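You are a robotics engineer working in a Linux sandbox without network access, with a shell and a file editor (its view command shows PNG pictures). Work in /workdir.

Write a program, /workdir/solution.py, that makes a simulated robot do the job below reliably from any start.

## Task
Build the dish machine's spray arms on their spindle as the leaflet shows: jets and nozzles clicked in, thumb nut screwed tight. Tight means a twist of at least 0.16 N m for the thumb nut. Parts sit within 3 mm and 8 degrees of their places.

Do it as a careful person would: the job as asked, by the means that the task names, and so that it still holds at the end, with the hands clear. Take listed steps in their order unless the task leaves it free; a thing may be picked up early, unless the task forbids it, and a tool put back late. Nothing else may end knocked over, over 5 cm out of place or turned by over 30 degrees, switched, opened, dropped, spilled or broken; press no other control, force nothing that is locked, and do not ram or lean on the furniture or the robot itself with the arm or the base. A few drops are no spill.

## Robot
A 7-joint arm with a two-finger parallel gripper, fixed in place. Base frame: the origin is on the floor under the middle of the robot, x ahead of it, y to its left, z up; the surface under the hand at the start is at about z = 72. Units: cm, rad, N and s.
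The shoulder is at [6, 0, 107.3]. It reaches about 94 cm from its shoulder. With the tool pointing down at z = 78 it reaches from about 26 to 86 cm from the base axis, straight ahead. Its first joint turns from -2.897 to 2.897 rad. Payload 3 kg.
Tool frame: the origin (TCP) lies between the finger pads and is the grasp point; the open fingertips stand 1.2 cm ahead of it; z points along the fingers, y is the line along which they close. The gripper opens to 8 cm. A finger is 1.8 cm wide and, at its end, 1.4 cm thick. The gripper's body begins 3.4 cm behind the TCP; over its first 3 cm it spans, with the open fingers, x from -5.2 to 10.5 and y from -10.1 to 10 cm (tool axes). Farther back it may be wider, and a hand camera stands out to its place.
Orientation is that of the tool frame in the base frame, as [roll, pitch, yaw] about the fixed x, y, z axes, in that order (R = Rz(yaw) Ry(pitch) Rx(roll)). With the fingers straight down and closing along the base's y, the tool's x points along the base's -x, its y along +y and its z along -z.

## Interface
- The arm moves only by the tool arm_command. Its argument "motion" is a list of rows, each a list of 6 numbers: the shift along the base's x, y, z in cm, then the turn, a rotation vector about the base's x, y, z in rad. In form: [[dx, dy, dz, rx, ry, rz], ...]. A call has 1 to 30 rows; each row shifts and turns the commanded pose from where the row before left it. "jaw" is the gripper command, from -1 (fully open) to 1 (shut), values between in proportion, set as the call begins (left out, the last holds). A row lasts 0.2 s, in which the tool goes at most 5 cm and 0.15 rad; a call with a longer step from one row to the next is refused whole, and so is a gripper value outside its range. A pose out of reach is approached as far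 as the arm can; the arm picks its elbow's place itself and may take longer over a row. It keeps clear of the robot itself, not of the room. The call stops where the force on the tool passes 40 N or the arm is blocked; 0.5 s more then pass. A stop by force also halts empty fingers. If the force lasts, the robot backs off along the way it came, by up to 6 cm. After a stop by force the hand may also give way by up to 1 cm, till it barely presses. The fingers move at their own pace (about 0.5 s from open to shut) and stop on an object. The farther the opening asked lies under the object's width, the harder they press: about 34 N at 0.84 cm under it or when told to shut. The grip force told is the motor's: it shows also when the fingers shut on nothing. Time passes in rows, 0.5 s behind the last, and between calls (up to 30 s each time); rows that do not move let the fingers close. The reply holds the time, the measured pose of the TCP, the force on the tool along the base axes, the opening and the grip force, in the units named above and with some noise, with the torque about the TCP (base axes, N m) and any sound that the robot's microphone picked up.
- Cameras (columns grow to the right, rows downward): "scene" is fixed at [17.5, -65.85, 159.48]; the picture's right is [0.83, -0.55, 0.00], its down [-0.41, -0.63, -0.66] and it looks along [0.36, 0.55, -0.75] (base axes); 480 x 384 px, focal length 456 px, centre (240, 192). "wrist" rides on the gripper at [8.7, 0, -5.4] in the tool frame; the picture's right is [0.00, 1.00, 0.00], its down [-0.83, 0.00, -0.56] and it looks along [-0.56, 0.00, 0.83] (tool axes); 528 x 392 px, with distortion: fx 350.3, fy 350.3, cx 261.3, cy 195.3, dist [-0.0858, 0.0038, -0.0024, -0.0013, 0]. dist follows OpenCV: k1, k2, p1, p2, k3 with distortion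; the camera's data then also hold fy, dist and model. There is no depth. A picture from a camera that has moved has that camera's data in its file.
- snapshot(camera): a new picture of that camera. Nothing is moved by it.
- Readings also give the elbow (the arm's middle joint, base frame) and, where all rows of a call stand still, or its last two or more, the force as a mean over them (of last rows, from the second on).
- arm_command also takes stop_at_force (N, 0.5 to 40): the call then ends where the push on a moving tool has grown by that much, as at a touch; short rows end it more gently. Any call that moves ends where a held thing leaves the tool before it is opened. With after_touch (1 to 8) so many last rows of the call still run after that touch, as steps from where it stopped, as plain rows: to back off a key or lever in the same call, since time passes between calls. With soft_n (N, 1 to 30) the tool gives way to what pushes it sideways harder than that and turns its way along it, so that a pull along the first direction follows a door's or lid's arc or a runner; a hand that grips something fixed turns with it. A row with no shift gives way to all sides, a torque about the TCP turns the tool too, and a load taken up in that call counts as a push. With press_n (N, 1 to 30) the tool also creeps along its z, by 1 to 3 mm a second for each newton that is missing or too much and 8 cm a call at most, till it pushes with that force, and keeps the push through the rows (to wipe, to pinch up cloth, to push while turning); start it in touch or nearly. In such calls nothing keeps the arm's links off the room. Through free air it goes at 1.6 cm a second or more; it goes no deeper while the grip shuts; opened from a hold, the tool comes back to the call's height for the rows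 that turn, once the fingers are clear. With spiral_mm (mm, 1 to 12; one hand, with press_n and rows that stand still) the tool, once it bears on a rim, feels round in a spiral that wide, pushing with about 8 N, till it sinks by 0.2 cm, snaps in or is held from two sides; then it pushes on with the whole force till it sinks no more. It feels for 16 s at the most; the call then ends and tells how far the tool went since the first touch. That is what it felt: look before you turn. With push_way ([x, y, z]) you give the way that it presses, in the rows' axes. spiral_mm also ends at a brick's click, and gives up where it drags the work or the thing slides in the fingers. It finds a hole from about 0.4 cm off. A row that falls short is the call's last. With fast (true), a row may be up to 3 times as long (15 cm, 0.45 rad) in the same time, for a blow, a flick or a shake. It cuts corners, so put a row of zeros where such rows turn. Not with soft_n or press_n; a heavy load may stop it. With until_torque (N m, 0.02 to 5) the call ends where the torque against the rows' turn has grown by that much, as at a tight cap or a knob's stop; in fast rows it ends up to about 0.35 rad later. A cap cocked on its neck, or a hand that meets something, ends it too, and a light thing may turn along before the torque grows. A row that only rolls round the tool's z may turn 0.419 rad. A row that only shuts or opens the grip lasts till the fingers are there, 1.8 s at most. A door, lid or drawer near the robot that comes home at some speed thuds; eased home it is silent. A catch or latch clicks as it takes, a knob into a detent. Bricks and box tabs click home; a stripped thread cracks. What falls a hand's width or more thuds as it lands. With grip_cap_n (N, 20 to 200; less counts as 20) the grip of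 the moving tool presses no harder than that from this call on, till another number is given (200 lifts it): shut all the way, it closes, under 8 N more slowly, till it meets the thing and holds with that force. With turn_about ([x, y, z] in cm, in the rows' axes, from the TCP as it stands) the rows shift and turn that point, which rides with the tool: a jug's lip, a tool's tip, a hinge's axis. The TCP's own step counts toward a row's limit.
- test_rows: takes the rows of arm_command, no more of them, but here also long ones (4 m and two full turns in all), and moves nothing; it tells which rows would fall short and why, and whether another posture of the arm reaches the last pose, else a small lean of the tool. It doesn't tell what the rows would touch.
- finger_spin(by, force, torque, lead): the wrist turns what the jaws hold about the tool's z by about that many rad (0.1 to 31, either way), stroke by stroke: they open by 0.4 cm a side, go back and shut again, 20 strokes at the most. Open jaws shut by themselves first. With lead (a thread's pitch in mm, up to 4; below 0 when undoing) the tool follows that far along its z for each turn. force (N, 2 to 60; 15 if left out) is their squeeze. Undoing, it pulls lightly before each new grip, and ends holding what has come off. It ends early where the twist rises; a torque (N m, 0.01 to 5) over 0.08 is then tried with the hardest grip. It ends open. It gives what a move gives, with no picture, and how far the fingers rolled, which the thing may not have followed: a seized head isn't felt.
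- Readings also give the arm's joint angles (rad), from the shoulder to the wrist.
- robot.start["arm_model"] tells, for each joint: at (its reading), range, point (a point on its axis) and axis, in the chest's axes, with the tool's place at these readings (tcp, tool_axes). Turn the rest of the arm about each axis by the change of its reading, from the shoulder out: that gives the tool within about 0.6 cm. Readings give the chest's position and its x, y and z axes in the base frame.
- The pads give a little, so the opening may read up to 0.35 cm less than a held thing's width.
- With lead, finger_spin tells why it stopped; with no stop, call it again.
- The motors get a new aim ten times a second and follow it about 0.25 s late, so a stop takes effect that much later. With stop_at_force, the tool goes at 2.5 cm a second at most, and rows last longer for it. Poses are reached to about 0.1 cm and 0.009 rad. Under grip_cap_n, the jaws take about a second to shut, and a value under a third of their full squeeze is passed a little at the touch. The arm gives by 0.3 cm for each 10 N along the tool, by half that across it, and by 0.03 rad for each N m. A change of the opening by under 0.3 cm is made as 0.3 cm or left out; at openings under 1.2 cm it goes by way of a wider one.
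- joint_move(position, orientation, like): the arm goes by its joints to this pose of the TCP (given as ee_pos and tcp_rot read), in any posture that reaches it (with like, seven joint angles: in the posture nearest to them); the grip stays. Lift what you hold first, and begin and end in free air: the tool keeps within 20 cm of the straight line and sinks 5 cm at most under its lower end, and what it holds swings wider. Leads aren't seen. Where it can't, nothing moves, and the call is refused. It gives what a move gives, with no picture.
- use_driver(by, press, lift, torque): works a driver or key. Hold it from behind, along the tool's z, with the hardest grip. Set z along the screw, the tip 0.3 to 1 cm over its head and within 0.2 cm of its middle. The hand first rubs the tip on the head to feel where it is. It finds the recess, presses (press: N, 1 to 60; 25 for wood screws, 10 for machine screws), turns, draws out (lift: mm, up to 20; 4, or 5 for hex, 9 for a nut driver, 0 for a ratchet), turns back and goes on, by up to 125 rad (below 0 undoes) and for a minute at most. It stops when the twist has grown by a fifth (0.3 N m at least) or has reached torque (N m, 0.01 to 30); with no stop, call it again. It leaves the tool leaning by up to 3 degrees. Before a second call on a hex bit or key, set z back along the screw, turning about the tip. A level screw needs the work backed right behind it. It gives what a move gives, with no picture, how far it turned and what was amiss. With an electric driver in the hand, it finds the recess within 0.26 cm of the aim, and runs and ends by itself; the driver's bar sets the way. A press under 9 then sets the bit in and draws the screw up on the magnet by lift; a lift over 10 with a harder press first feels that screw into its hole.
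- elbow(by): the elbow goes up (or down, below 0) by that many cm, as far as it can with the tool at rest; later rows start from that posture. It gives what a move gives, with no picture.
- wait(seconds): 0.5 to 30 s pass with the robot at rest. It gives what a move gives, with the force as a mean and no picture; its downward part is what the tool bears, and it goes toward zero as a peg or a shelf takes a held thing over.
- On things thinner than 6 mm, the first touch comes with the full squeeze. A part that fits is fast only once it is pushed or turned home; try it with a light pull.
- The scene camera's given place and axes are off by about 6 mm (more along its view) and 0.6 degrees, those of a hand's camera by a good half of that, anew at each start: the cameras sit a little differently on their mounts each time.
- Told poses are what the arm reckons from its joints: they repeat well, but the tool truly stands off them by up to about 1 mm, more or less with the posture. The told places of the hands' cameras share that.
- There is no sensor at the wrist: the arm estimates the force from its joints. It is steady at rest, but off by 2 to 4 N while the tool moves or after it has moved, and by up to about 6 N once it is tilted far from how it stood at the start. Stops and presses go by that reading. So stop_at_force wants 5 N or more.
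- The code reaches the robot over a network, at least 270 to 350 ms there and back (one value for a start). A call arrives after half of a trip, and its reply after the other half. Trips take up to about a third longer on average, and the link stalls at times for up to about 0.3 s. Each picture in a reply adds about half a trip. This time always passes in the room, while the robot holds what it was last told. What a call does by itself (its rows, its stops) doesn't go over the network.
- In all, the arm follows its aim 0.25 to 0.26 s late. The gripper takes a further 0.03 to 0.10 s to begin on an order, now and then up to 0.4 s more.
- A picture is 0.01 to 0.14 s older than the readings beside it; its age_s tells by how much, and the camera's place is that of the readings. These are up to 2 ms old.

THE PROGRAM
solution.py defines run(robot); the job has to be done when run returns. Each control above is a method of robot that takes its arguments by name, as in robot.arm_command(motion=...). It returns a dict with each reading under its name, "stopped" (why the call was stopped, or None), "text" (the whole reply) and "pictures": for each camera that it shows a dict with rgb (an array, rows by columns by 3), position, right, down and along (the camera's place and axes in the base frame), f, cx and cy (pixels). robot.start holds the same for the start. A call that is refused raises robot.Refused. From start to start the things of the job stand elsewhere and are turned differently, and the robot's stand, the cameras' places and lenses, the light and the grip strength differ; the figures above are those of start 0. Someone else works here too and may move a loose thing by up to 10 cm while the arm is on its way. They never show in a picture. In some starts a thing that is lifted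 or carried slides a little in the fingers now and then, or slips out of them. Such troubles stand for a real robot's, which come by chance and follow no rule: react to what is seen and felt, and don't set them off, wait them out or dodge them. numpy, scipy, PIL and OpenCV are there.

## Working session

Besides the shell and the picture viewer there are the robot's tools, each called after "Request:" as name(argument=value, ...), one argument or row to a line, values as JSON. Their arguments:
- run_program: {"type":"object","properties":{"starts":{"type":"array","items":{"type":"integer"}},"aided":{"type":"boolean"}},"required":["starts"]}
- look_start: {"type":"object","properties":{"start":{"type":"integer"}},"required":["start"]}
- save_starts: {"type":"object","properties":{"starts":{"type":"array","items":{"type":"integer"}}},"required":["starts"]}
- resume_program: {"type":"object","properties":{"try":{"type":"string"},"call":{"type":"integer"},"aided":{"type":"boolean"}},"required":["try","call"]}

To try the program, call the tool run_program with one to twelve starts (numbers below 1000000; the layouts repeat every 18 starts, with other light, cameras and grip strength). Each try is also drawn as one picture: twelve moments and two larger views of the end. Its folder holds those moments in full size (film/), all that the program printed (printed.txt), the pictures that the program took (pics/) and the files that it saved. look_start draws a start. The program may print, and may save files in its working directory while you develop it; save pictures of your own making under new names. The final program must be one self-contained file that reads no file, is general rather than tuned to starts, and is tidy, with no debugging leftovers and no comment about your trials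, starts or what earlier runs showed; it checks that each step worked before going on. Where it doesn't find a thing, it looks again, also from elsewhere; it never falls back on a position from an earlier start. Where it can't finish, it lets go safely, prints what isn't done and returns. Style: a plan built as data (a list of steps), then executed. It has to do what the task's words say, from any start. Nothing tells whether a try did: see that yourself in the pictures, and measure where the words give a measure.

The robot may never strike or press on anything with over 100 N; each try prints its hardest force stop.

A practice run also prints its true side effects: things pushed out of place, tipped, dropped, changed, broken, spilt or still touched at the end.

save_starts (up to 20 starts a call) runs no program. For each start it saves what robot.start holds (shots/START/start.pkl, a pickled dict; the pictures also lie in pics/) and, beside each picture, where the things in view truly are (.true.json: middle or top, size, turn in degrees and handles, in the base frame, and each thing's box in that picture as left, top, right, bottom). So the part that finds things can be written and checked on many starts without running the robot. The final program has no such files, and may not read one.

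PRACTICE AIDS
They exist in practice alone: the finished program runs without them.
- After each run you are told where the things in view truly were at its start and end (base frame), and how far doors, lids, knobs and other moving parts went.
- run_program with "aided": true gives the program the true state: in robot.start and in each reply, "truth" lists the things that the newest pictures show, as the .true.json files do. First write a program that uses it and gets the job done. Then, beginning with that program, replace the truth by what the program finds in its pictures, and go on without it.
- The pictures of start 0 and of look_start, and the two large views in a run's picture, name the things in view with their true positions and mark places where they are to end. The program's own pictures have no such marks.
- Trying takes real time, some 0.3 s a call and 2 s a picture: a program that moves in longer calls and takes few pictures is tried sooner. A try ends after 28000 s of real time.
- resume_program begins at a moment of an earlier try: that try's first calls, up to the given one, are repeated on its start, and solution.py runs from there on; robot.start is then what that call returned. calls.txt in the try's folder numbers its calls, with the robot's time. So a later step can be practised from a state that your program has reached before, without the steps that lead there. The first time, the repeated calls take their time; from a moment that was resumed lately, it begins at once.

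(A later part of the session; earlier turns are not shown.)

```bash
cd /workdir && sed -n 1140,1680p solution.py
```

```text
            self.reply = getattr(self.robot, control)(**arguments)
        except self.robot.Refused as refusal:
            raise Hitch(f"{control} was refused: {refusal}")
        self.snapped |= any(line.startswith("heard") and "snap" in line for line in self.reply["text"].splitlines())
        return self.reply

    def rows(self, poses):
        return [np.r_[b[:3, 3] - a[:3, 3], turn_between(a, b)].tolist() for a, b in zip([self.aim] + poses, poses)]

    def follow(self, poses, **options):
        """Runs through the poses, one to a row; False if it was stopped on the way."""
        for first in range(0, len(poses), 30):
            batch = poses[first:first + 30]
            reply = self.call("arm_command", motion=self.rows(batch), **options)
            if reply["stopped"] or "out of reach" in reply["text"]:
                self.aim = self.measured
                return False
            self.aim = batch[-1]
        return True

    def glide(self, poses):
        """A move through free air, which ends at rest."""
        if not self.follow(poses + poses[-1:] * 2):
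            raise Hitch(f"the arm did not get through: {self.reply['stopped'] or 'out of reach'}")
        off = np.r_[self.aim[:3, 3] - self.measured[:3, 3], turn_between(self.measured, self.aim)]
        if norm(off[:3]) > 0.25 or norm(off[3:]) > 0.016:
            goal, self.aim = self.aim, self.measured
            self.follow(steps_between(self.aim, goal) + [goal] * 2)

    def line(self, goal, stride=4.0):
        self.glide(steps_between(self.aim, goal, stride))

    def creep(self, goal):
        """A short move that also makes up for how far the tool stands off its aim."""
        self.aim = self.measured
        self.line(goal, 0.5)

    def rise(self, by, stride=2.0):
        self.line(shifted(self.aim, Z * by), stride)

    def feel(self, goal, force, stride=0.3):
        """Goes straight for the goal; False if the push grew by that force before it."""
        return self.follow(steps_between(self.aim, goal, stride) + [goal], stop_at_force=force)

    def tare(self):
        self.idle = self.reply["contact_force"][2]

    def bear_down(self, force):
        """Goes down or up step by step till it pushes with this force; after a snap it goes no deeper.

        Under the load the arm yields outwards, so the aim slants inwards.
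        """
        slant = -YIELD * unit(self.aim[:3, 3] * (1, 1, 0)) - Z
        for _ in range(10):
            missing = force - self.push
            if abs(missing) < 2 or (missing > 0 and self.snapped):
                break
            if not self.follow([shifted(self.aim, slant * np.clip(missing / STIFFNESS, -0.5, 0.35))] * 2):
                break

    def open(self, width):
        width = float(np.clip(width, 0, OPEN))
        if width != self.opening:
            self.opening = width
            self.call("arm_command", motion=[[0.0] * 6], jaw=1 - 2 * width / OPEN)

    def turn_nut(self, by, torque, lead):
        """Turns what stands between the fingers stroke by stroke; gives why that ended early, if it did."""
        stopped = self.call("finger_spin", by=by, force=15, torque=torque, lead=lead)["stopped"] or ""
        self.aim, self.opening = self.measured, self.gap
        return stopped

    def look(self):
        picture = self.robot.snapshot(camera="wrist")["pictures"]["wrist"]
        return View(picture, OPEN if self.opening == OPEN else self.gap, self.eye)

    def route(self, goal, posture, obstacles, held):
        """A way to the goal that goes up, across and down, no higher than it has to; None if there is none."""
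        start = self.aim
        low = max(start[2, 3], goal[2, 3])
        arches = ((0, 0), (3, 0), (6, 0), (9, 0), (13, 0), (18, 0), (13, 15), (25, 15))
        for slant, (height, detour) in itertools.product((0, 1), arches):
            if height and low + height > TABLE + 40:
                continue
            up, over = [raised(end, low + height, slant) for end in (start, goal)]
            across = self._crossing(up, over, posture, detour)
            way = (steps_between(start, up) + [up] if up[2, 3] > start[2, 3] + 0.01 else []) + across
            way += [over] + steps_between(over, goal) if over[2, 3] > goal[2, 3] + 0.01 else []
            if obstacles is None or self._passes(way, obstacles, held):
                return way
        return None

    def _crossing(self, a, b, posture, detour):
        """Straight from a to b, turning as the joints would on their own shortest way."""
        shares = np.linspace(0, 1, 40)[:, None]
        first = self.chain.approach(a[None], self.joints[None], 10)[0]
        last = self.chain.approach(b[None], posture[None], 10)[0]
        poses = self.chain.forward(first + shares * (last - first))[0]
        slip_a, slip_b = turn_between(poses[0], a), turn_between(poses[-1], b)
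        inward = -unit((a + b)[:3, 3] * (1, 1, 0)) * detour
        way, previous = [], a
        for T, (share,) in zip(poses, shares):
            T = pose(a[:3, 3] + share * (b - a)[:3, 3] + inward * math.sin(math.pi * share),
                     spin((1 - share) * slip_a + share * slip_b) @ T[:3, :3])
            if share == 1 or norm((T - previous)[:3, 3]) > 2.8 or norm(turn_between(previous, T)) > 0.09:
                way += steps_between(previous, T, 4.8, 0.145)
                previous = T
        return way

    def _passes(self, way, obstacles, held):
        """Whether the joints can follow a way, with room that may be scant only near its ends."""
        joints, previous, gap = self.joints[None], self.aim, max(self.gap, 1.0)
        ends = [(end, min(obstacles.hand(end, gap, held), 0.6) - 0.15) for end in (self.aim, way[-1])]
        for T in way:
            for between in steps_between(previous, T, 2.5, 0.1):
                wanted = min(room + 0.15 * norm((between - end)[:2, 3]) + norm(turn_between(end, between))
                             for end, room in ends)
                if obstacles.hand(between, gap, held) < min(wanted, 1.2):
                    return False
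            joints, error = self.chain.approach(T[None], joints, 5, margin=0.02)
            stretched = joints[0, 3] < min(0.55, self.joints[3] - 0.02)
            if error[0] > 0.02 or stretched or obstacles.forearm(self.chain.forearms(joints)[0]) < 0.5:
                return False
            previous = T
        return True

    def reaches(self, goal):
        return self.chain.postures([goal], self.joints)[1][0] < np.inf

    def travel(self, goal, obstacles, held=None):
        """Goes to a pose by a clear way, and lifts the elbow there if it has sunk."""
        (posture,), (strain,) = self.chain.postures([goal], self.joints)
        if strain == np.inf or (obstacles and obstacles.hand(goal, max(self.gap, 1.0), held) < -0.2):
            raise Hitch("the hand has no room or no reach where it is to go")
        way = self.route(goal, posture, obstacles, held)
        if way is None:
            self.unwind(goal, posture)
            way = self.route(goal, posture, obstacles, held)
        if way is None:
            raise Hitch("there is no clear way for the hand")
        self.glide(way)
        sunk = self.chain.forward(posture[None])[1][0, 3, 2] - self.reply["elbow"][2]
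        if sunk > 2:
            self.call("elbow", by=float(sunk))
            self.creep(goal)

    def unwind(self, goal, posture):
        """Goes high over the table and there, by the joints, into a posture like the one wanted at the goal."""
        self.follow(steps_between(self.aim, shifted(self.aim, Z * max(0, TABLE + 36 - self.aim[2, 3]))))
        if self.measured[2, 3] < TABLE + 24:
            raise Hitch("the hand does not get high enough to change the arm's posture")
        outward = unit(goal[:3, 3] * (1, 1, 0))
        stations = np.array([pose(reach * outward + Z * (TABLE + 36), goal[:3, :3]) for reach in (56, 62, 50, 68, 44)])
        joints, error = self.chain.approach(stations, np.tile(posture, (len(stations), 1)), 30, 0.1, 0.3)
        best = (error > 0.004).argmin()
        self.call("joint_move", position=stations[best, :3, 3].tolist(), like=joints[best].tolist(),
                  orientation=Rotation.from_matrix(goal[:3, :3]).as_euler("xyz").tolist())
        self.aim = self.measured


# ---------------------------------------------------------------- planning

PAD_MIDDLE, PAD_HALF = np.array([0, 0, 0.3]), 0.9
PAD_CORNERS = np.array([(-0.9, 0, 1.2), (0.9, 0, 1.2)])
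SIDEWAYS, FLATTEST = -75 * DEG, -82.5 * DEG
USUAL_HOLD = pose((-1.05, 0, 0.72), hand_axes(0, -81 * DEG).T)
ROUND = np.arange(0, 360, 7.5) * DEG
HIGHER = 3.0


@dataclass
class Grip:
    """A part between the pads: the hand's pose that takes it, and the part's pose in the tool."""
    part: Thing
    tool: np.ndarray
    hold: np.ndarray
    width: float
    cost: float = 0.0
    opening: float = OPEN


def hand_pitch(hold):
    """The pitch that the hand has while a part held like this stands upright."""
    return math.atan2(-hold[0, 2], -hold[2, 2])


def upended(shape, T):
    """A ring or the nut turned over, with its rim where it was."""
    return T @ pose(Z * sum(shape.band), spin(X * math.pi))


def closings(part, to_fit):
    """The lines along which the fingers may close on a part: (direction, width, points of contact, floor, cost).

    The square ones come first. The others hold less well and only serve to move the part.
    """
    shape, axes = part.shape, part.at[:3, :3]
    band = apply(part.at, np.outer(np.linspace(*shape.band, 9), Z))
    if shape.sockets:
        ways = [axes @ level((side + turn) * DEG) for side in (90, -90) for turn in (0, 14, -14, 27, -27)]
    else:
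        first = unit(np.cross(axes[:, 2], Z if abs(axes[2, 2]) < 0.999 else X))
        ways = [spin(axes[:, 2] * turn * DEG) @ first for turn in range(0, 360, 15)]
    found = [(way, shape.width, band, TABLE + 0.1, 0) for way in ways if abs(way[2]) < 0.55]
    if to_fit:
        return found
    if shape.sockets:
        hub = apply(part.at, np.outer(np.linspace(shape.seat + 0.35, shape.high[2], 3), Z))
        return found + [(axes @ level((end + turn) * DEG), shape.width, hub, part.at[2, 3] + shape.seat + 0.02, 2)
                        for end in (0, 180) for turn in (0, 20, -20, 40, -40)]
    skin = apply(part.at, shape.skin)
    for way in (level(bearing(axes[:, 2]) + turn * DEG) for turn in range(0, 360, 15)):
        spread, slant = skin @ way, abs(way @ axes[:, 2])
        ends = [skin[abs(spread - end) < 0.05].mean(0) for end in (spread.min(), spread.max())]
        if slant > 0.2:
            found.append((way, np.ptp(spread), np.mean(ends, 0)[None], TABLE + 0.1, 1.5 if slant > 0.99 else 4))
    return found


def grips(part, to_fit):
    """The grips on a part that the table allows; with to_fit, only those it can be fitted with."""
    shape, found = part.shape, []
    offsets = np.stack(np.meshgrid(np.arange(-14, 15) * 0.07, [0], np.arange(3, 22) * 0.06), -1).reshape(-1, 3)
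    for (way, width, contacts, floor, extra), pitch in itertools.product(closings(part, to_fit),
                                                                         np.arange(-45, 41, 5) * DEG):
        ahead = spin(-way * pitch) @ unit(way * way[2] - Z)
        axes, middle = np.c_[np.cross(way, ahead), way, ahead], contacts.mean(0)
        at = upended(shape, part.at) if shape.two_faced and (axes.T @ part.at[:3, 2]) @ (1, 0, -1) < 0 else part.at
        inset = PAD_HALF - abs(offsets[:, None] + (contacts - middle) @ axes - PAD_MIDDLE).max(-1)
        bite = ramp(inset, 0, 0.5).mean(1)
        height = middle[2] - offsets @ axes[2]
        lowest = height + (PAD_CORNERS @ axes[2]).min() - (width / 2 + 2.0) * abs(way[2])
        cost = np.where((bite > 0.13) & (lowest > floor), 2.5 * (1 - bite), np.inf)
        cost += extra + 0.3 * abs(offsets[:, 0]) + 3 * abs(way[2]) + 0.5 * pitch ** 2
        if to_fit:
            cost += fitting_cost(shape, pose(axes=axes.T) @ shifted(at, -middle), offsets)
        while np.isfinite(cost).any():
            best = cost.argmin()
            tool = pose(middle - axes @ offsets[best], axes)
            found.append(Grip(part, tool, inv(tool) @ at, width, cost[best]))
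            cost[height < height[best] + 0.2] = np.inf
    return found


def fitting_cost(shape, local, offsets=np.zeros((1, 3)), lenient=0.0):
    """How ill a hold suits the fitting of a part, for each offset of the part in the pads."""
    pitch, up = hand_pitch(local), local[:3, 2]
    proud = (PAD_MIDDLE - local[:3, 3] - offsets) @ up - PAD_HALF * abs(up).sum() + lenient
    off = max(0, abs(pitch) - lenient / 2)
    if shape in (JET, NOZZLE):
        cost = 3 * min(abs(pitch - SIDEWAYS) - lenient / 2, off)
        return np.where((proud > 0.1) & (cost < 0.7) & (pitch > FLATTEST - lenient), cost, np.inf)
    if shape is NUT:
        centred = abs(local[0, 3] + offsets[:, 0]) < 0.04 + lenient
        return np.where((proud > 0) & centred & (off < 4 * DEG), 8 * off, np.inf)
    if shape.sockets:
        return np.where((proud > 0.3 - 4 * lenient) & (off < 31 * DEG), off + 2 * abs(local[1, 0]), np.inf)
    cost = min(abs(pitch - SIDEWAYS) + 0.3, off) if -92 * DEG - lenient < pitch < 31 * DEG + lenient else np.inf
    return np.where(proud > 0.08 - lenient, cost, np.inf)


def aligned(tool, hold, seat):
    """The tool's pose changed just enough to stand a held part on a seat."""
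    part = tool @ hold
    hinge = np.cross(part[:3, 2], seat[:3, 2])
    turn = unit(hinge) * math.atan2(norm(hinge), part[:3, 2] @ seat[:3, 2])
    return nudged(tool, np.r_[seat[:3, 3] - part[:3, 3], turn], part[:3, 3])


def hovering(tool, up=1.9):
    """The hand's pose drawn back from a socket so far that the camera sees the socket over the fingers."""
    return shifted(tool, up * Z - (2.4 + 1.2 * up) * unit(tool[:3, 2] * (1, 1, 0)))


def mouth(arm, reach):
    """The pose of a socket's mouth, leaning as it does when the push tips the arm on the spindle."""
    return pose(apply(arm.at, np.array([reach, 0, arm.shape.seat])), tipped(arm.heading, math.copysign(TIPPING, reach)))


def landing(tool, arm, reach):
    """The hand's pose at a socket, changed so that the stem stands upright on the bar just outside that socket."""
    beside = apply(arm.at, np.array([reach + math.copysign(2 * arm.shape.mouth + 0.05, reach), 0, arm.shape.seat]))
    return pose(beside, spin(Z * arm.heading)) @ inv(mouth(arm, reach)) @ tool


def laying(shape, hold):
    """How to lay a held part on the table so that it is easy to fit next: (cost, hand's pose at heading 0)."""
    if shape in (JET, NOZZLE):
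        rests = [(90, 12, 0)]
    elif shape is NUT:
        rests = [(0, 25, 0), (90, 9, 4), (180, 10, 9)]
    else:
        rests = [(0, 25, 0), (180, 25, 0), (90, 9, 2)] if shape.two_faced else [(0, 8, 0)]
    pitches = np.arange(-60, 41, 2) * DEG
    ups = np.c_[-np.sin(pitches), 0 * pitches, -np.cos(pitches)]
    part_low = (apply(hold, shape.skin) @ ups.T).min(0)
    hand_low = np.minimum((PAD_CORNERS @ ups.T).min(0) - 0.08, (BODY_CORNERS @ ups.T).min(0) - 0.25)
    fall, tilts = np.maximum(part_low - hand_low, 0), np.arccos(np.clip(ups @ hold[:3, 2], -1, 1)) / DEG
    cost = np.min([np.where(abs(tilts - tilt) < off, extra + abs(tilts - tilt) / off * 1.5, 14 + abs(tilts - tilt) / 30)
                   for tilt, off, extra in rests], 0) + 3 * fall + 10 * (fall > 0.5) + 0.3 * pitches ** 2
    best = cost.argmin()
    return cost[best], pose(Z * (TABLE + 0.04 + fall[best] - part_low[best]), hand_axes(0, pitches[best]))


class Planner:
    """Picks poses for the hand that the arm reaches and that keep clear of things.

    Unrest adds chance to the costs, so that a step that has failed is not tried in just the same way again.
    """

    def __init__(self, hand, world):
        self.hand, self.world = hand, world
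        self.unrest, self.dice = 0.0, np.random.default_rng(0)

    def obstacles(self, *without, extra=()):
        return Obstacles(self.world.things + list(extra), without)

    def best(self, obstacles, tools, costs, check, enough=6):
        """The cheapest of the poses that the arm reaches and can rise from, as (cost, index); None if there is none.

        check(index) gives a further cost, or None to rule a pose out.
        """
        if not len(tools):
            return None
        chain = self.hand.chain
        joints, strain = chain.postures(tools, self.hand.joints)
        strain[chain.approach(pose(5 * Z) @ np.array(tools), joints, 8, margin=0.08)[1] > 0.003] = np.inf
        costs = np.array(costs) + 0.5 * strain + 0.08 * norm(joints - self.hand.joints, axis=1)
        costs += self.unrest * self.dice.random(len(costs))
        found, forearms = [], chain.forearms(joints)
        for index in np.argsort(costs)[:np.isfinite(costs).sum()]:
            if len(found) >= enough or (found and costs[index] > min(found)[0]):
                break
            room = obstacles.forearm(forearms[index])
            extra = check(index) if room > 1.2 else None
            if extra is not None:
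                found.append((costs[index] + extra + 4 * ramp(room, 5, 1) ** 2, index))
        return min(found, default=None)

    @staticmethod
    def crowding(obstacles, tool, gap, lifts=(0, 2, 5, 10), spare=0.12):
        """A cost for little room round the hand at a pose and above it; None for too little."""
        body, fingers = 99, 99
        for lift in lifts:
            body = min(body, obstacles.body(shifted(tool, Z * lift)))
            fingers = min(fingers, obstacles.fingers(shifted(tool, Z * lift), gap, with_table=False))
            if body < 0.2 or fingers < spare:
                return None
        return 1.2 * ramp(body, 1.2, 0.2) + ramp(fingers, 0.5, 0.1)

    def grip(self, part, to_fit, extra=(), without=(), near=None):
        """The best grip on a part, to fit it with or else to lay it elsewhere; None if there is none."""
        obstacles, itself = self.obstacles(part, *without, extra=extra), self.obstacles(*without)
        overhead = Obstacles([thing for thing in self.world.things + list(extra)
                              if thing.fitted or thing.kind == "leaflet"], without)
        if any(overhead.load(part.shape, shifted(part.at, Z * lift)) < 0.1 for lift in np.arange(2.5, 12)):
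            return None
        options = grips(part, to_fit)
        for grip in options:
            grip.cost += 0 if to_fit else laying(part.shape, grip.hold)[0]
            grip.cost += 0 if near is None else 2 * norm(turn_between(near, grip.tool))
        options.sort(key=lambda grip: grip.cost)

        def check(grip):
            for play, cost in ((1.5, 0), (0.7, 0.6)):
                crowding = self.crowding(obstacles, grip.tool, grip.width + play)
                if crowding is not None and itself.body(grip.tool) > 0.2:
                    grip.opening = grip.width + play
                    return crowding + cost + 2 * ramp(obstacles.fingers(grip.tool, grip.width - 0.2, False), 0.15, -0.1)
            return None
        for first in range(0, len(options), 600):
            some = options[first:first + 600]
            found = self.best(obstacles, [grip.tool for grip in some], [grip.cost for grip in some],
                              lambda index: check(some[index]), 12)
            if found:
                return some[found[1]]
        return None

    def shoving(self, part):
        """The two poses between which the shut fingers push a small part out into the open; None if there are none."""
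        obstacles, others = self.obstacles(), self.obstacles(part)
        firm = self.obstacles(*[thing for thing in self.world.movable() if thing.small])
        skin, foot = apply(part.at, part.shape.skin[::3]), pose((*part.middle[:2], underside(part.shape, part.at)))
        ways, costs = [], []
        for heading, turn, length in itertools.product(ROUND, np.arange(4) * math.pi / 2, (4, 9)):
            way = level(heading)
            behind = ((part.middle - skin) @ way).max() + 2.0
            start = foot @ pose(1.45 * Z - behind * way, hand_axes(heading + turn))
            ways.append((start, shifted(start, way * length)))
            costs.append(3 * ramp(others.tree.query(part.middle + way * length)[0], 6, 1) + 0.1 * length)

        def check(index):
            start, end = ways[index]
            tools = [start] + steps_between(start, end, 1.0)
            rooms = [firm.tree.query(skin + (tool - start)[:3, 3])[0].min() for tool in tools]
            if min(rooms) < min(rooms[0], 1.0) - 0.15 or not self.world.on_table(end[:3, 3], 8):
                return None
            if any(firm.hand(tool, 0) < 0.1 for tool in tools):
                return None
            return self.crowding(obstacles, start, 0)
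        found = self.best(obstacles, [start for start, _ in ways], costs, check, 12)
        return found and ways[found[1]]

    def threading(self, held, seat, spins=ROUND):
        """The best pose of the hand that holds a part at a seat on the spindle; None if there is none."""
        obstacles = self.obstacles(held.part)
        tools = [seat @ pose(axes=spin(Z * turn)) @ inv(held.hold) for turn in spins]

        def check(index):
            if obstacles.load(held.part.shape, shifted(tools[index] @ held.hold, 1.5 * Z)) < 0:
                return None
            return self.crowding(obstacles, tools[index], held.width + 0.8, (0, 2, 5), -0.5)
        found = self.best(obstacles, tools, np.zeros(len(tools)), check, 48)
        return found and tools[found[1]]

    def plugging(self, held, arm, reach, extra=(), spins=ROUND):
        """The best pose of the hand that holds a part in a socket, as (cost, pose); None if there is none."""
        obstacles = self.obstacles(held.part, extra=extra)
        below = self.obstacles(held.part, arm, *self.world.riders(arm), extra=extra)
        tools = [mouth(arm, reach) @ pose(axes=spin(Z * turn)) @ inv(held.hold) for turn in spins]

        def check(index):
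            tool, gap = tools[index], held.width + 0.8
            sunk = shifted(tool, -Z * TIPPING * abs(reach))
            if below.body(sunk) < 0.15 or below.fingers(sunk, gap) < 0.1:
                return None
            if obstacles.hand(hovering(tool), gap, (NOZZLE, held.hold)) < 0.25:
                return None
            landed = shifted(landing(tool, arm, reach), 0.8 * Z)
            if obstacles.body(landed) < 0.2 or below.body(shifted(landed, -Z * TIPPING * abs(reach))) < 0.15:
                return None
            return self.crowding(obstacles, shifted(tool, 0.3 * Z), gap, (0, 2, 5), -0.3)
        hovers = [shifted(hovering(tool), up * Z) for up in (0, HIGHER) for tool in tools]
        strain = self.hand.chain.postures(hovers, self.hand.joints)[1].reshape(2, -1).max(0)
        found = self.best(obstacles, tools, 0.3 * strain, check, 48)
        return found and (found[0], tools[found[1]])

    def above(self, part, axes, height, gap, across):
        """The best pose of the hand over a part, along these axes and with its fingers closing across; or None."""
        obstacles = self.obstacles(part)
        tools = [pose(apply(part.at, height * Z), axes @ hand_axes(turn)) for turn in ROUND[::2]]
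        found = self.best(obstacles, tools, [3 * norm(np.cross(tool[:3, 1], across)) for tool in tools],
                          lambda index: self.crowding(obstacles, tools[index], gap, (0, 2, 5), -0.3))
        return found and tools[found[1]]

    def reaches(self, arm, reach, extra=()):
        """What it costs to fill a socket with a part that is held as usual."""
        found = self.plugging(Grip(None, None, USUAL_HOLD, JET.width), arm, reach, extra, ROUND[::2])
        return found[0] if found else np.inf

    def working_arms(self):
        """The two arms as they will stand on the spindle, turned so that all their sockets are in reach."""
        axis, options = self.world.one("spindle").at[:3, 3], []
        for slant in (45, -45, 30, -30, 60, -60):
            heading = bearing(axis) + slant * DEG
            arms = [Thing(kind, pose(axis + Z * height, spin(Z * (heading + turn))), fitted=True)
                    for kind, height, turn in (("wash arm", 4.5, 0), ("rinse arm", 9.1, math.pi / 2))]
            options.append((sum(min(10, self.reaches(arm, reach, arms[:count + 1]))
                                for count, arm in enumerate(arms) for reach in arm.shape.sockets), arms))
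        return min(options, key=FIRST)[1]

    def spot(self, held, extra, choosy=True):
        """A pose of the hand that lays a held part on a bare place; if choosy, one from where it is easy to fit."""
        part, shape, hold = held.part, held.part.shape, held.hold
        laid, obstacles, spots = laying(shape, hold)[1], self.obstacles(part), self.world.bare[::3]
        room = obstacles.tree.query(np.c_[spots, np.full(len(spots), TABLE + 0.5)])[0] - min(shape.reach, 4)
        out = norm(spots, axis=1)
        costs = (0.04 * norm(spots - self.hand.aim[:2, 3], axis=1) + 0.06 * abs(out - 58) + 2 * ramp(out, 48, 38)
                 + 3 * ramp(room, 8, 2) + 3 * ramp(norm(spots - self.world.one("spindle").at[:2, 3], axis=1), 29, 18))
        tried = []
        for spot in spots[room > 2][np.argsort(costs[room > 2])]:
            if len(tried) > 50:
                break
            if not self.world.on_table(spot, 9) or any(norm(spot - other) < 4 for other in tried):
                continue
            tried.append(spot)
            tools = [pose((*spot, 0), spin(Z * heading)) @ laid for heading in np.arange(0, 360, 30) * DEG]

            def check(index):
                tool = tools[index]
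                later = at_rest(shape, tool @ hold)
                ends = apply(later, np.array([shape.low, shape.high]))
                if (obstacles.tree.query(apply(later, shape.skin[::2]))[0].min() < (2 if part.small else 3.5)
                        or not all(self.world.on_table(end, 4) for end in ends)):
                    return None
                crowding = self.crowding(obstacles, tool, held.width + 1.2, (0, 4))
                return None if crowding is None or (choosy and not self._can_go_on(part, later, extra)) else crowding
            found = self.best(obstacles, tools, [(tool @ hold)[:2, 2] @ unit(spot) for tool in tools], check, 1)
            if found:
                return tools[found[1]]
        return None

    def _can_go_on(self, part, later, extra):
        with self.world.supposing([(part, later)]):
            return self.grip(part, part.shape is not NUT or tilt_of(later) < 0.1, extra) is not None

    def viewpoint(self, point, distance, earlier=()):
        """A pose of the hand from which the camera sees a point, from another side than the earlier pictures."""
        obstacles, tools, costs, rays = self.obstacles(), [], [], []
        used = [unit(point - view.camera[:3, 3]) for view in earlier]
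        for heading, pitch in itertools.product(np.arange(0, 360, 30) * DEG, np.arange(-30, 31, 10) * DEG):
            axes = hand_axes(heading + bearing(point), pitch)
            ray = axes @ MOUNT[:3, :3] @ unit((0, -0.12, 1))
            rays.append(ray)
            tools.append(pose(point - ray * distance - axes @ MOUNT[:3, 3], axes))
            costs.append(2 * abs(math.acos(-ray[2]) - 0.5) + 0.25 * norm(turn_between(self.hand.aim, tools[-1]))
                         + 3 * sum(ramp(norm(ray - other), 0.7, 0) for other in used))

        def check(index):
            if obstacles.hand(tools[index], OPEN) < 1.5:
                return None
            sight = point - np.outer(np.arange(3, distance), rays[index])
            return 6 * ramp(obstacles.tree.query(sight)[0].min(), 1.8, 0.5)
        found = self.best(obstacles, tools, costs, check, 40)
        return found and tools[found[1]]

    def turning(self, arm, angle):
        """The poses of the hand that, astride a fitted arm, turn it by an angle; None if there are none."""
        obstacles, shape = self.obstacles(arm, *self.world.riders(arm)), arm.shape
        turns = np.linspace(0, angle, 2 + int(abs(angle) / (3 * DEG)))
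        spots = (np.mean(np.abs(shape.sockets)), shape.high[0] - 1.4)
        ways = [[arm.at @ pose(axes=spin(Z * turn)) @ pose((end * reach, 0, 1.6), hand_axes(heading, pitch * DEG))
                 for turn in turns]
                for pitch in (0, -20, 20) for end in (1, -1) for reach in spots for heading in (0, math.pi)]

        def check(index):
            way = ways[index]
            if self.obstacles().body(way[0]) < 0.3:
                return None
            costs = [self.crowding(obstacles, tool, shape.bar + 1.6) for tool in way[::3] + way[-1:]]
            if None in costs:
                return None
            joints, strain = self.hand.chain.postures(way[:1], self.hand.joints)
            for tool in way:
                joints, error = self.hand.chain.approach(tool[None], joints, 6, margin=0.08)
                if error[0] > 0.005 or joints[0, 3] < 0.6:
                    return None
            return max(costs)
        found = self.best(obstacles, [way[0] for way in ways], np.arange(len(ways)) // 8 * 0.3, check, 6)
        return found and ways[found[1]]
```

```bash
cd /workdir && sed -n 1680,2040p solution.py
```

```text
# --------------------------------------------------------------------- job

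# Places of the hand for looking over the table: (distance, bearing from the middle of the work).
SWEEPS = [[(48, -27), (48, 0), (48, 27), (68, 24), (68, 0), (68, -24)],
          [(66, -48), (44, -54), (36, -18), (36, 18), (44, 54), (66, 48), (76, 14), (76, -14)]]
HOSTS = {"red jet": "wash arm", "blue jet": "wash arm", "nozzle": "rinse arm"}
# The kinds of part that are fetched while one arm, or both, stand on the spindle.
LATER = {"red jet": 1, "blue jet": 1, "spacer": 1, "rinse arm": 1, "nozzle": 2, "washer": 2, "nut": 2}
FEELERS = [0 * X] + [0.14 * level(k * 60 * DEG) for k in (0, 3, 1, 4, 2, 5)]
DITHER = (0, 0, 0.12, -0.12)
# Where a stem that slides along an arm stops on its way over a socket, as distances outward from its middle.
SLIDE = (0.2, 0.12, 0.05, -0.02, -0.09, -0.16, -0.25, 0.1, -0.1, 0)
PRELOAD, ENTERED = 0.2, 0.15
TOUCH_N, IN_GRIP_N, FLAT_N = 6, 27, 33
LEAD_MM, TIGHT_NM = 1.25, 0.3
TRIES = 8


class Job:
    """The steps of the work. Each checks its result and raises Hitch if it has to be tried again."""

    def __init__(self, robot):
        self.hand, self.world = Hand(robot), World()
        self.planner = Planner(self.hand, self.world)
        scene = robot.start["pictures"]["scene"]
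        eye, along = np.array(scene["position"]), np.array(scene["along"])
        self.ahead = bearing(eye + along * (TABLE - eye[2]) / along[2])
        self.held = self.standing = None
        self.top = TABLE + BOSS
        self.heading = 0.0
        self.ghosts = []
        self.searches = self.misses = 0

    @property
    def axis(self):
        return self.world.one("spindle").at[:3, 3]

    def on_spindle(self, height, heading=0.0):
        return pose((*self.axis[:2], height), spin(Z * heading))

    def to_come(self, kind):
        """The arms as they are to stand on the spindle when a part of this kind is fetched."""
        return self.ghosts[:LATER.get(kind, 0)]

    def nearest(self, parts):
        return min(parts, key=lambda part: norm(part.middle - self.hand.aim[:3, 3]))

    def move(self, goal):
        if self.held:
            self.hand.travel(goal, self.planner.obstacles(self.held.part), (self.held.part.shape, self.held.hold))
        else:
            self.hand.travel(goal, self.planner.obstacles() if self.world.all("leaflet") else None)

    # Looking

    def views_from(self, tools):
        """Pictures from those of the poses that the hand can get to."""
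        views = []
        for tool in tools:
            with contextlib.suppress(Hitch):
                self.move(tool)
                self.hand.open(OPEN)
                views.append(self.hand.look())
        return views

    def views_of(self, points, distance):
        self.free_hand()
        views = []
        for point in points:
            tool = self.planner.viewpoint(point, distance, views)
            views += self.views_from([] if tool is None else [tool])
        return views

    def sweep(self, places):
        """Pictures from high over the table; each search has them from a little elsewhere."""
        self.free_hand()
        aside = 9 * math.sin(2.4 * self.searches)
        headings = [self.ahead + (degrees + aside) * DEG for _, degrees in places]
        return self.views_from([pose(reach * level(heading) + Z * (TABLE + 32), hand_axes(heading, -15 * DEG))
                                for (reach, _), heading in zip(places, headings)])

    def survey(self):
        """Finds the camera's true place on the hand, the table and all things on it."""
        world, eye = self.world, self.hand.eye
        if not len(world.bare):
            views = self.sweep(SWEEPS[0])
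            if not views:
                raise Hitch("the hand does not get over the table")
            calibrate(eye, views)
            for view in views:
                view.layers.clear()
            world.map_table(views)
            world.read(views, small=False)
            true_up(eye, views, [thing for thing in world.things if thing.kind != "leaflet"])
            world.read(views)
        self.search()

    def search(self):
        """Looks for what is missing: where it was last seen, round there, then all over the table."""
        world, last = self.world, self.world.last_seen
        rounds = [] if last is None else [[last, last], [last + 15 * level(k * math.pi / 2) for k in range(4)]]
        for points in rounds:
            if world.missing():
                self._read(self.views_of(points, 33))
        for places in SWEEPS:
            if world.missing():
                self.searches += 1
                self._read(self.sweep(places))
        if world.missing():
            raise Hitch("not found: " + ", ".join(world.missing()))

    def _read(self, views):
        if views:
            self.world.map_table(views)
            if self.world.arms():
                self.world.follow_arms(views)
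            self.world.read(views)

    def study(self, part):
        """Looks at a loose part closely from several sides."""
        self.recognise(part, self.views_of([part.middle] * 3, 20 if part.small else 28))
        part.studied = True

    def recognise(self, part, views):
        if not self.world.recognise(part, views):
            self.world.lose(part, part.middle)
            raise Hitch(f"the {part.kind} is not where it was")

    def measure_spindle(self):
        """Finds the spindle's axis exactly, and from its bolts the heading that the wash arm is to have."""
        spindle = self.world.one("spindle")
        views = self.views_of([self.axis + 5 * Z] * 2, 24)
        views = [view.without([thing for thing in self.world.things if thing.small]) for view in views]
        spindle.at = fit(views, SPINDLE, spindle.at, [0.5, 0.5, 0.02, 1e-3, 1e-3, 1e-3], FINE)
        if edge_score(views, SPINDLE, spindle.at) < 0.4:
            raise Hitch("the spindle does not show clearly")
        upright = bearing(self.world.one("leaflet").at[:3, 1])
        self.heading = max(upright + np.arange(-44, 45) * DEG,
                           key=lambda heading: edge_score(views, BOLTS, self.on_spindle(TABLE, heading)))
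        spindle.at = self.on_spindle(TABLE, self.heading)

    # Taking and laying down

    def plan_grip(self, part, to_fit, near=None):
        grip = to_fit and self.planner.grip(part, True, near=near)
        return grip or self.planner.grip(part, False, near=near)

    def uncover(self, part):
        """Turns the arms, if that lets the fingers get at a part."""
        world = self.world
        arms, across = world.arms(), bearing(part.middle - self.axis) + math.pi / 2
        if not arms or norm((part.middle - self.axis)[:2]) > 32:
            return
        for headings in itertools.product(*[[arm.heading, *(across + np.array([0, 25, -25, 50, -50]) * DEG)]
                                            for arm in arms]):
            with world.supposing([(arm, self.on_spindle(arm.rest, heading)) for arm, heading in zip(arms, headings)]):
                grip = self.planner.grip(part, False)
            if grip:
                return self.set_arms(headings, 6 * DEG)

    def clear_round(self, part):
        """Makes room for the fingers round a part: takes another part away, or else pushes them apart."""
        planner = self.planner
        near = sorted(self.world.movable(), key=lambda other: norm(other.middle - part.middle))[:6]
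        for other in near[1:]:
            if planner.grip(part, False, without=[other]) and planner.grip(other, False):
                self.take(other, to_fit=False)
                return self.lay()
        for other in near:
            way = other.small and norm(other.middle - part.middle) < 5 and planner.shoving(other)
            if way:
                self.shove(*way)
                raise Hitch(f"the {part.kind} lay too close to other things, and they had to be pushed apart")

    def shove(self, start, end):
        """Draws the shut fingers over the table, and finds the parts again that lay in their way."""
        hand, world = self.hand, self.world
        self.move(shifted(start, 4 * Z))
        hand.open(0)
        if hand.feel(start, 8):
            hand.feel(end, 8)
            hand.line(shifted(hand.aim, 0.5 * unit((start - end)[:3, 3])))
        hand.rise(6)
        track = np.linspace(start[:3, 3], end[:3, 3], 10)
        for thing in world.movable():
            if thing.small and norm(track - thing.middle, axis=1).min() < 5:
                world.lose(thing, end[:3, 3])
        self.search()

    def take(self, part, to_fit=True):
        """Picks a part up: so that it can be fitted if that is asked and possible, else just to move it."""
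        hand = self.hand
        grip = self.plan_grip(part, to_fit)
        if grip is None:
            self.uncover(part)
            grip = self.plan_grip(part, to_fit)
        if not part.studied and (grip is None or grip.cost > 4 or part.shape is NUT):
            self.study(part)
            grip = self.plan_grip(part, to_fit)
        if grip is None:
            part.studied = False
            self.clear_round(part)
            grip = self.plan_grip(part, to_fit)
        views = []
        for lift in (10, 3.5, 3.5, 3.5):
            if grip is None:
                raise Hitch(f"there is no way to grip the {part.kind}")
            if not hand.reaches(shifted(grip.tool, Z * lift)):
                continue
            hand.open(min(grip.opening, hand.opening))
            self.move(shifted(grip.tool, Z * lift))
            hand.open(grip.opening)
            views.append(hand.look())
            self.world.follow_arms(views[-1:])
            if self.world.in_sight(part, views):
                self.recognise(part, views)
            before, grip = grip.tool, self.plan_grip(part, to_fit, grip.tool)
            if grip and lift < 5 and norm(turn_between(before, grip.tool)) < 0.3:
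                break
        else:
            raise Hitch(f"no grip on the {part.kind} holds good on a closer look")
        self.close_on(grip)
        hand.rise(5, 1.0)
        self.look_at_hold()

    def close_on(self, grip):
        hand, part = self.hand, grip.part
        joints = hand.chain.approach(grip.tool[None], hand.joints[None], 10)[0]
        if self.planner.obstacles().forearm(hand.chain.forearms(joints)[0]) < 0.5:
            raise Hitch(f"the forearm has no room on the way to the {part.kind}")
        hand.open(grip.opening)
        hand.line(shifted(grip.tool, Z * 3))
        hand.aim = hand.measured
        if not hand.feel(grip.tool, 8) and hand.measured[2, 3] > grip.tool[2, 3] + 0.25:
            part.studied = False
            raise Hitch(f"the fingers met something on their way to the {part.kind}")
        hand.open(0)
        if not 0.6 * min(grip.width, part.shape.width) < hand.gap < grip.width + 0.4:
            hand.open(grip.opening)
            self.world.lose(part, part.middle)
            raise Hitch(f"the fingers did not close on the {part.kind} as they should")
        grip.hold = shifted(grip.hold, apply(inv(hand.measured), grip.tool[:3, 3]) * (1, 0, 1))
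        self.held, self.misses = grip, 0

    def check_hold(self):
        if self.hand.gap < 0.2:
            part, self.held = self.held.part, None
            self.world.lose(part, self.hand.measured[:3, 3])
            raise Hitch(f"the {part.kind} has slipped out of the fingers")

    def look_at_hold(self):
        """Measures how the part lies in the fingers now; gives the picture and the part as it shows there."""
        view = self.hand.look()
        self.check_hold()
        held, shape = self.held, self.held.part.shape
        holds = [held.hold, upended(NUT, held.hold)] if shape is NUT else [held.hold]
        held.part.score, held.hold = max((fit_held(view, shape, hold) for hold in holds), key=FIRST)
        return view, Thing(held.part.kind, view.tool @ held.hold)

    def holds_well(self):
        """Whether the held part lies in the fingers so that it can be fitted."""
        shape, hold = self.held.part.shape, self.held.hold
        return (abs(hold[1, 2]) < 0.1 and abs(self.hand.gap - shape.width) < 0.45 and self.misses < 4
                and fitting_cost(shape, hold, lenient=0.2)[0] < np.inf)

    def let_go(self, play=1.2):
        self.hand.open(max(self.held.width, self.hand.gap) + play)
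        self.held = None

    def lay(self):
        """Lays the held part on a bare place of the table, from where it is easy to fit."""
        hand, held = self.hand, self.held
        part, extra = held.part, self.to_come(held.part.kind)
        tool = self.planner.spot(held, extra)
        tool = self.planner.spot(held, extra, choosy=False) if tool is None else tool
        if tool is None:
            raise Hitch(f"there is no place to lay the {part.kind}")
        self.move(shifted(tool, Z * 4))
        self.look_at_hold()
        tool = pose((*tool[:2, 3], 0), spin(Z * bearing(np.cross(tool[:3, 1], Z)))) @ laying(part.shape, held.hold)[1]
        hand.line(shifted(tool, Z * 2))
        hand.feel(tool, 6, 0.2)
        self.check_hold()
        part.at, part.studied = at_rest(part.shape, hand.measured @ held.hold), False
        self.let_go()
        hand.rise(6)

    def free_hand(self):
        if self.held:
            self.lay()

    def fetch(self, kind):
        """Gets a part of a kind into the hand so that it can be fitted, by way of the table if need be."""
        for _ in range(5):
            if self.held and self.held.part.kind == kind and self.holds_well():
                return self.held
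            self.free_hand()
            if not self.world.loose(kind):
                self.search()
            self.take(self.nearest(self.world.loose(kind)))
        raise Hitch(f"the {kind} does not come to lie so that it can be fitted")

    def make_room(self):
        """Picks the headings at which the arms are filled, and moves the parts away that they would cover."""
        self.ghosts, stubborn = self.ghosts or self.planner.working_arms(), []
        for kind in LATER:
            for _ in range(2 + 2 * KINDS[kind][2]):
                self.free_hand()
                self.search()
                covered = [part for part in self.world.loose(kind)
                           if norm((part.middle - self.axis)[:2]) < 32 and stubborn.count(part) < 2
                           and self.planner.grip(part, True, self.to_come(kind)) is None]
                if not covered:
                    break
                part = self.nearest(covered)
                try:
                    self.take(part, to_fit=False)
                except Hitch as hitch:
                    self.recover(hitch)
                    stubborn.append(part)
        self.free_hand()

    # Turning the arms

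    def set_arms(self, headings, within):
        """Turns the fitted arms, the lower one first, till they stand at these headings."""
        arms = self.world.arms()
        for _ in range(8):
            self.world.follow_arms(self.views_of([self.axis + 8 * Z], 32))
            turns = [(arm, wrap(heading - arm.heading, math.pi)) for arm, heading in zip(arms, headings)]
            turns = [(arm, turn) for arm, turn in turns if abs(turn) > within]
            if not turns:
                return
            options = [(arm, angle) for arm, turn in turns
                       for angle in (turn, turn - math.copysign(math.pi, turn), turn / 2)]
            for arm, angle in options + [(arms[-1], math.pi / 4), (arms[-1], -math.pi / 4)]:
                way = self.planner.turning(arm, angle)
                if way:
                    self.turn(arm, angle, way)
                    break
        raise Hitch("the arms do not come to their headings")

    def turn(self, arm, angle, way):
        hand, bar = self.hand, arm.shape.bar
        hand.open(bar + 1.6)
        self.move(shifted(way[0], 5 * Z))
        if not hand.feel(way[0], 8):
            raise Hitch(f"the fingers met something on their way to the {arm.kind}")
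        hand.open(bar + 0.3)
        hand.glide(way[1:] + way[-1:] * 3)
        hand.open(bar + 1.6)
        self.world.place(arm, arm.at @ pose(axes=spin(Z * angle)))
        hand.rise(8)

    def cross_arms(self, within=3 * DEG):
        """Turns the arms to the headings that the leaflet shows."""
        self.set_arms([self.heading, self.heading + math.pi / 2], within)

    # Fitting
```

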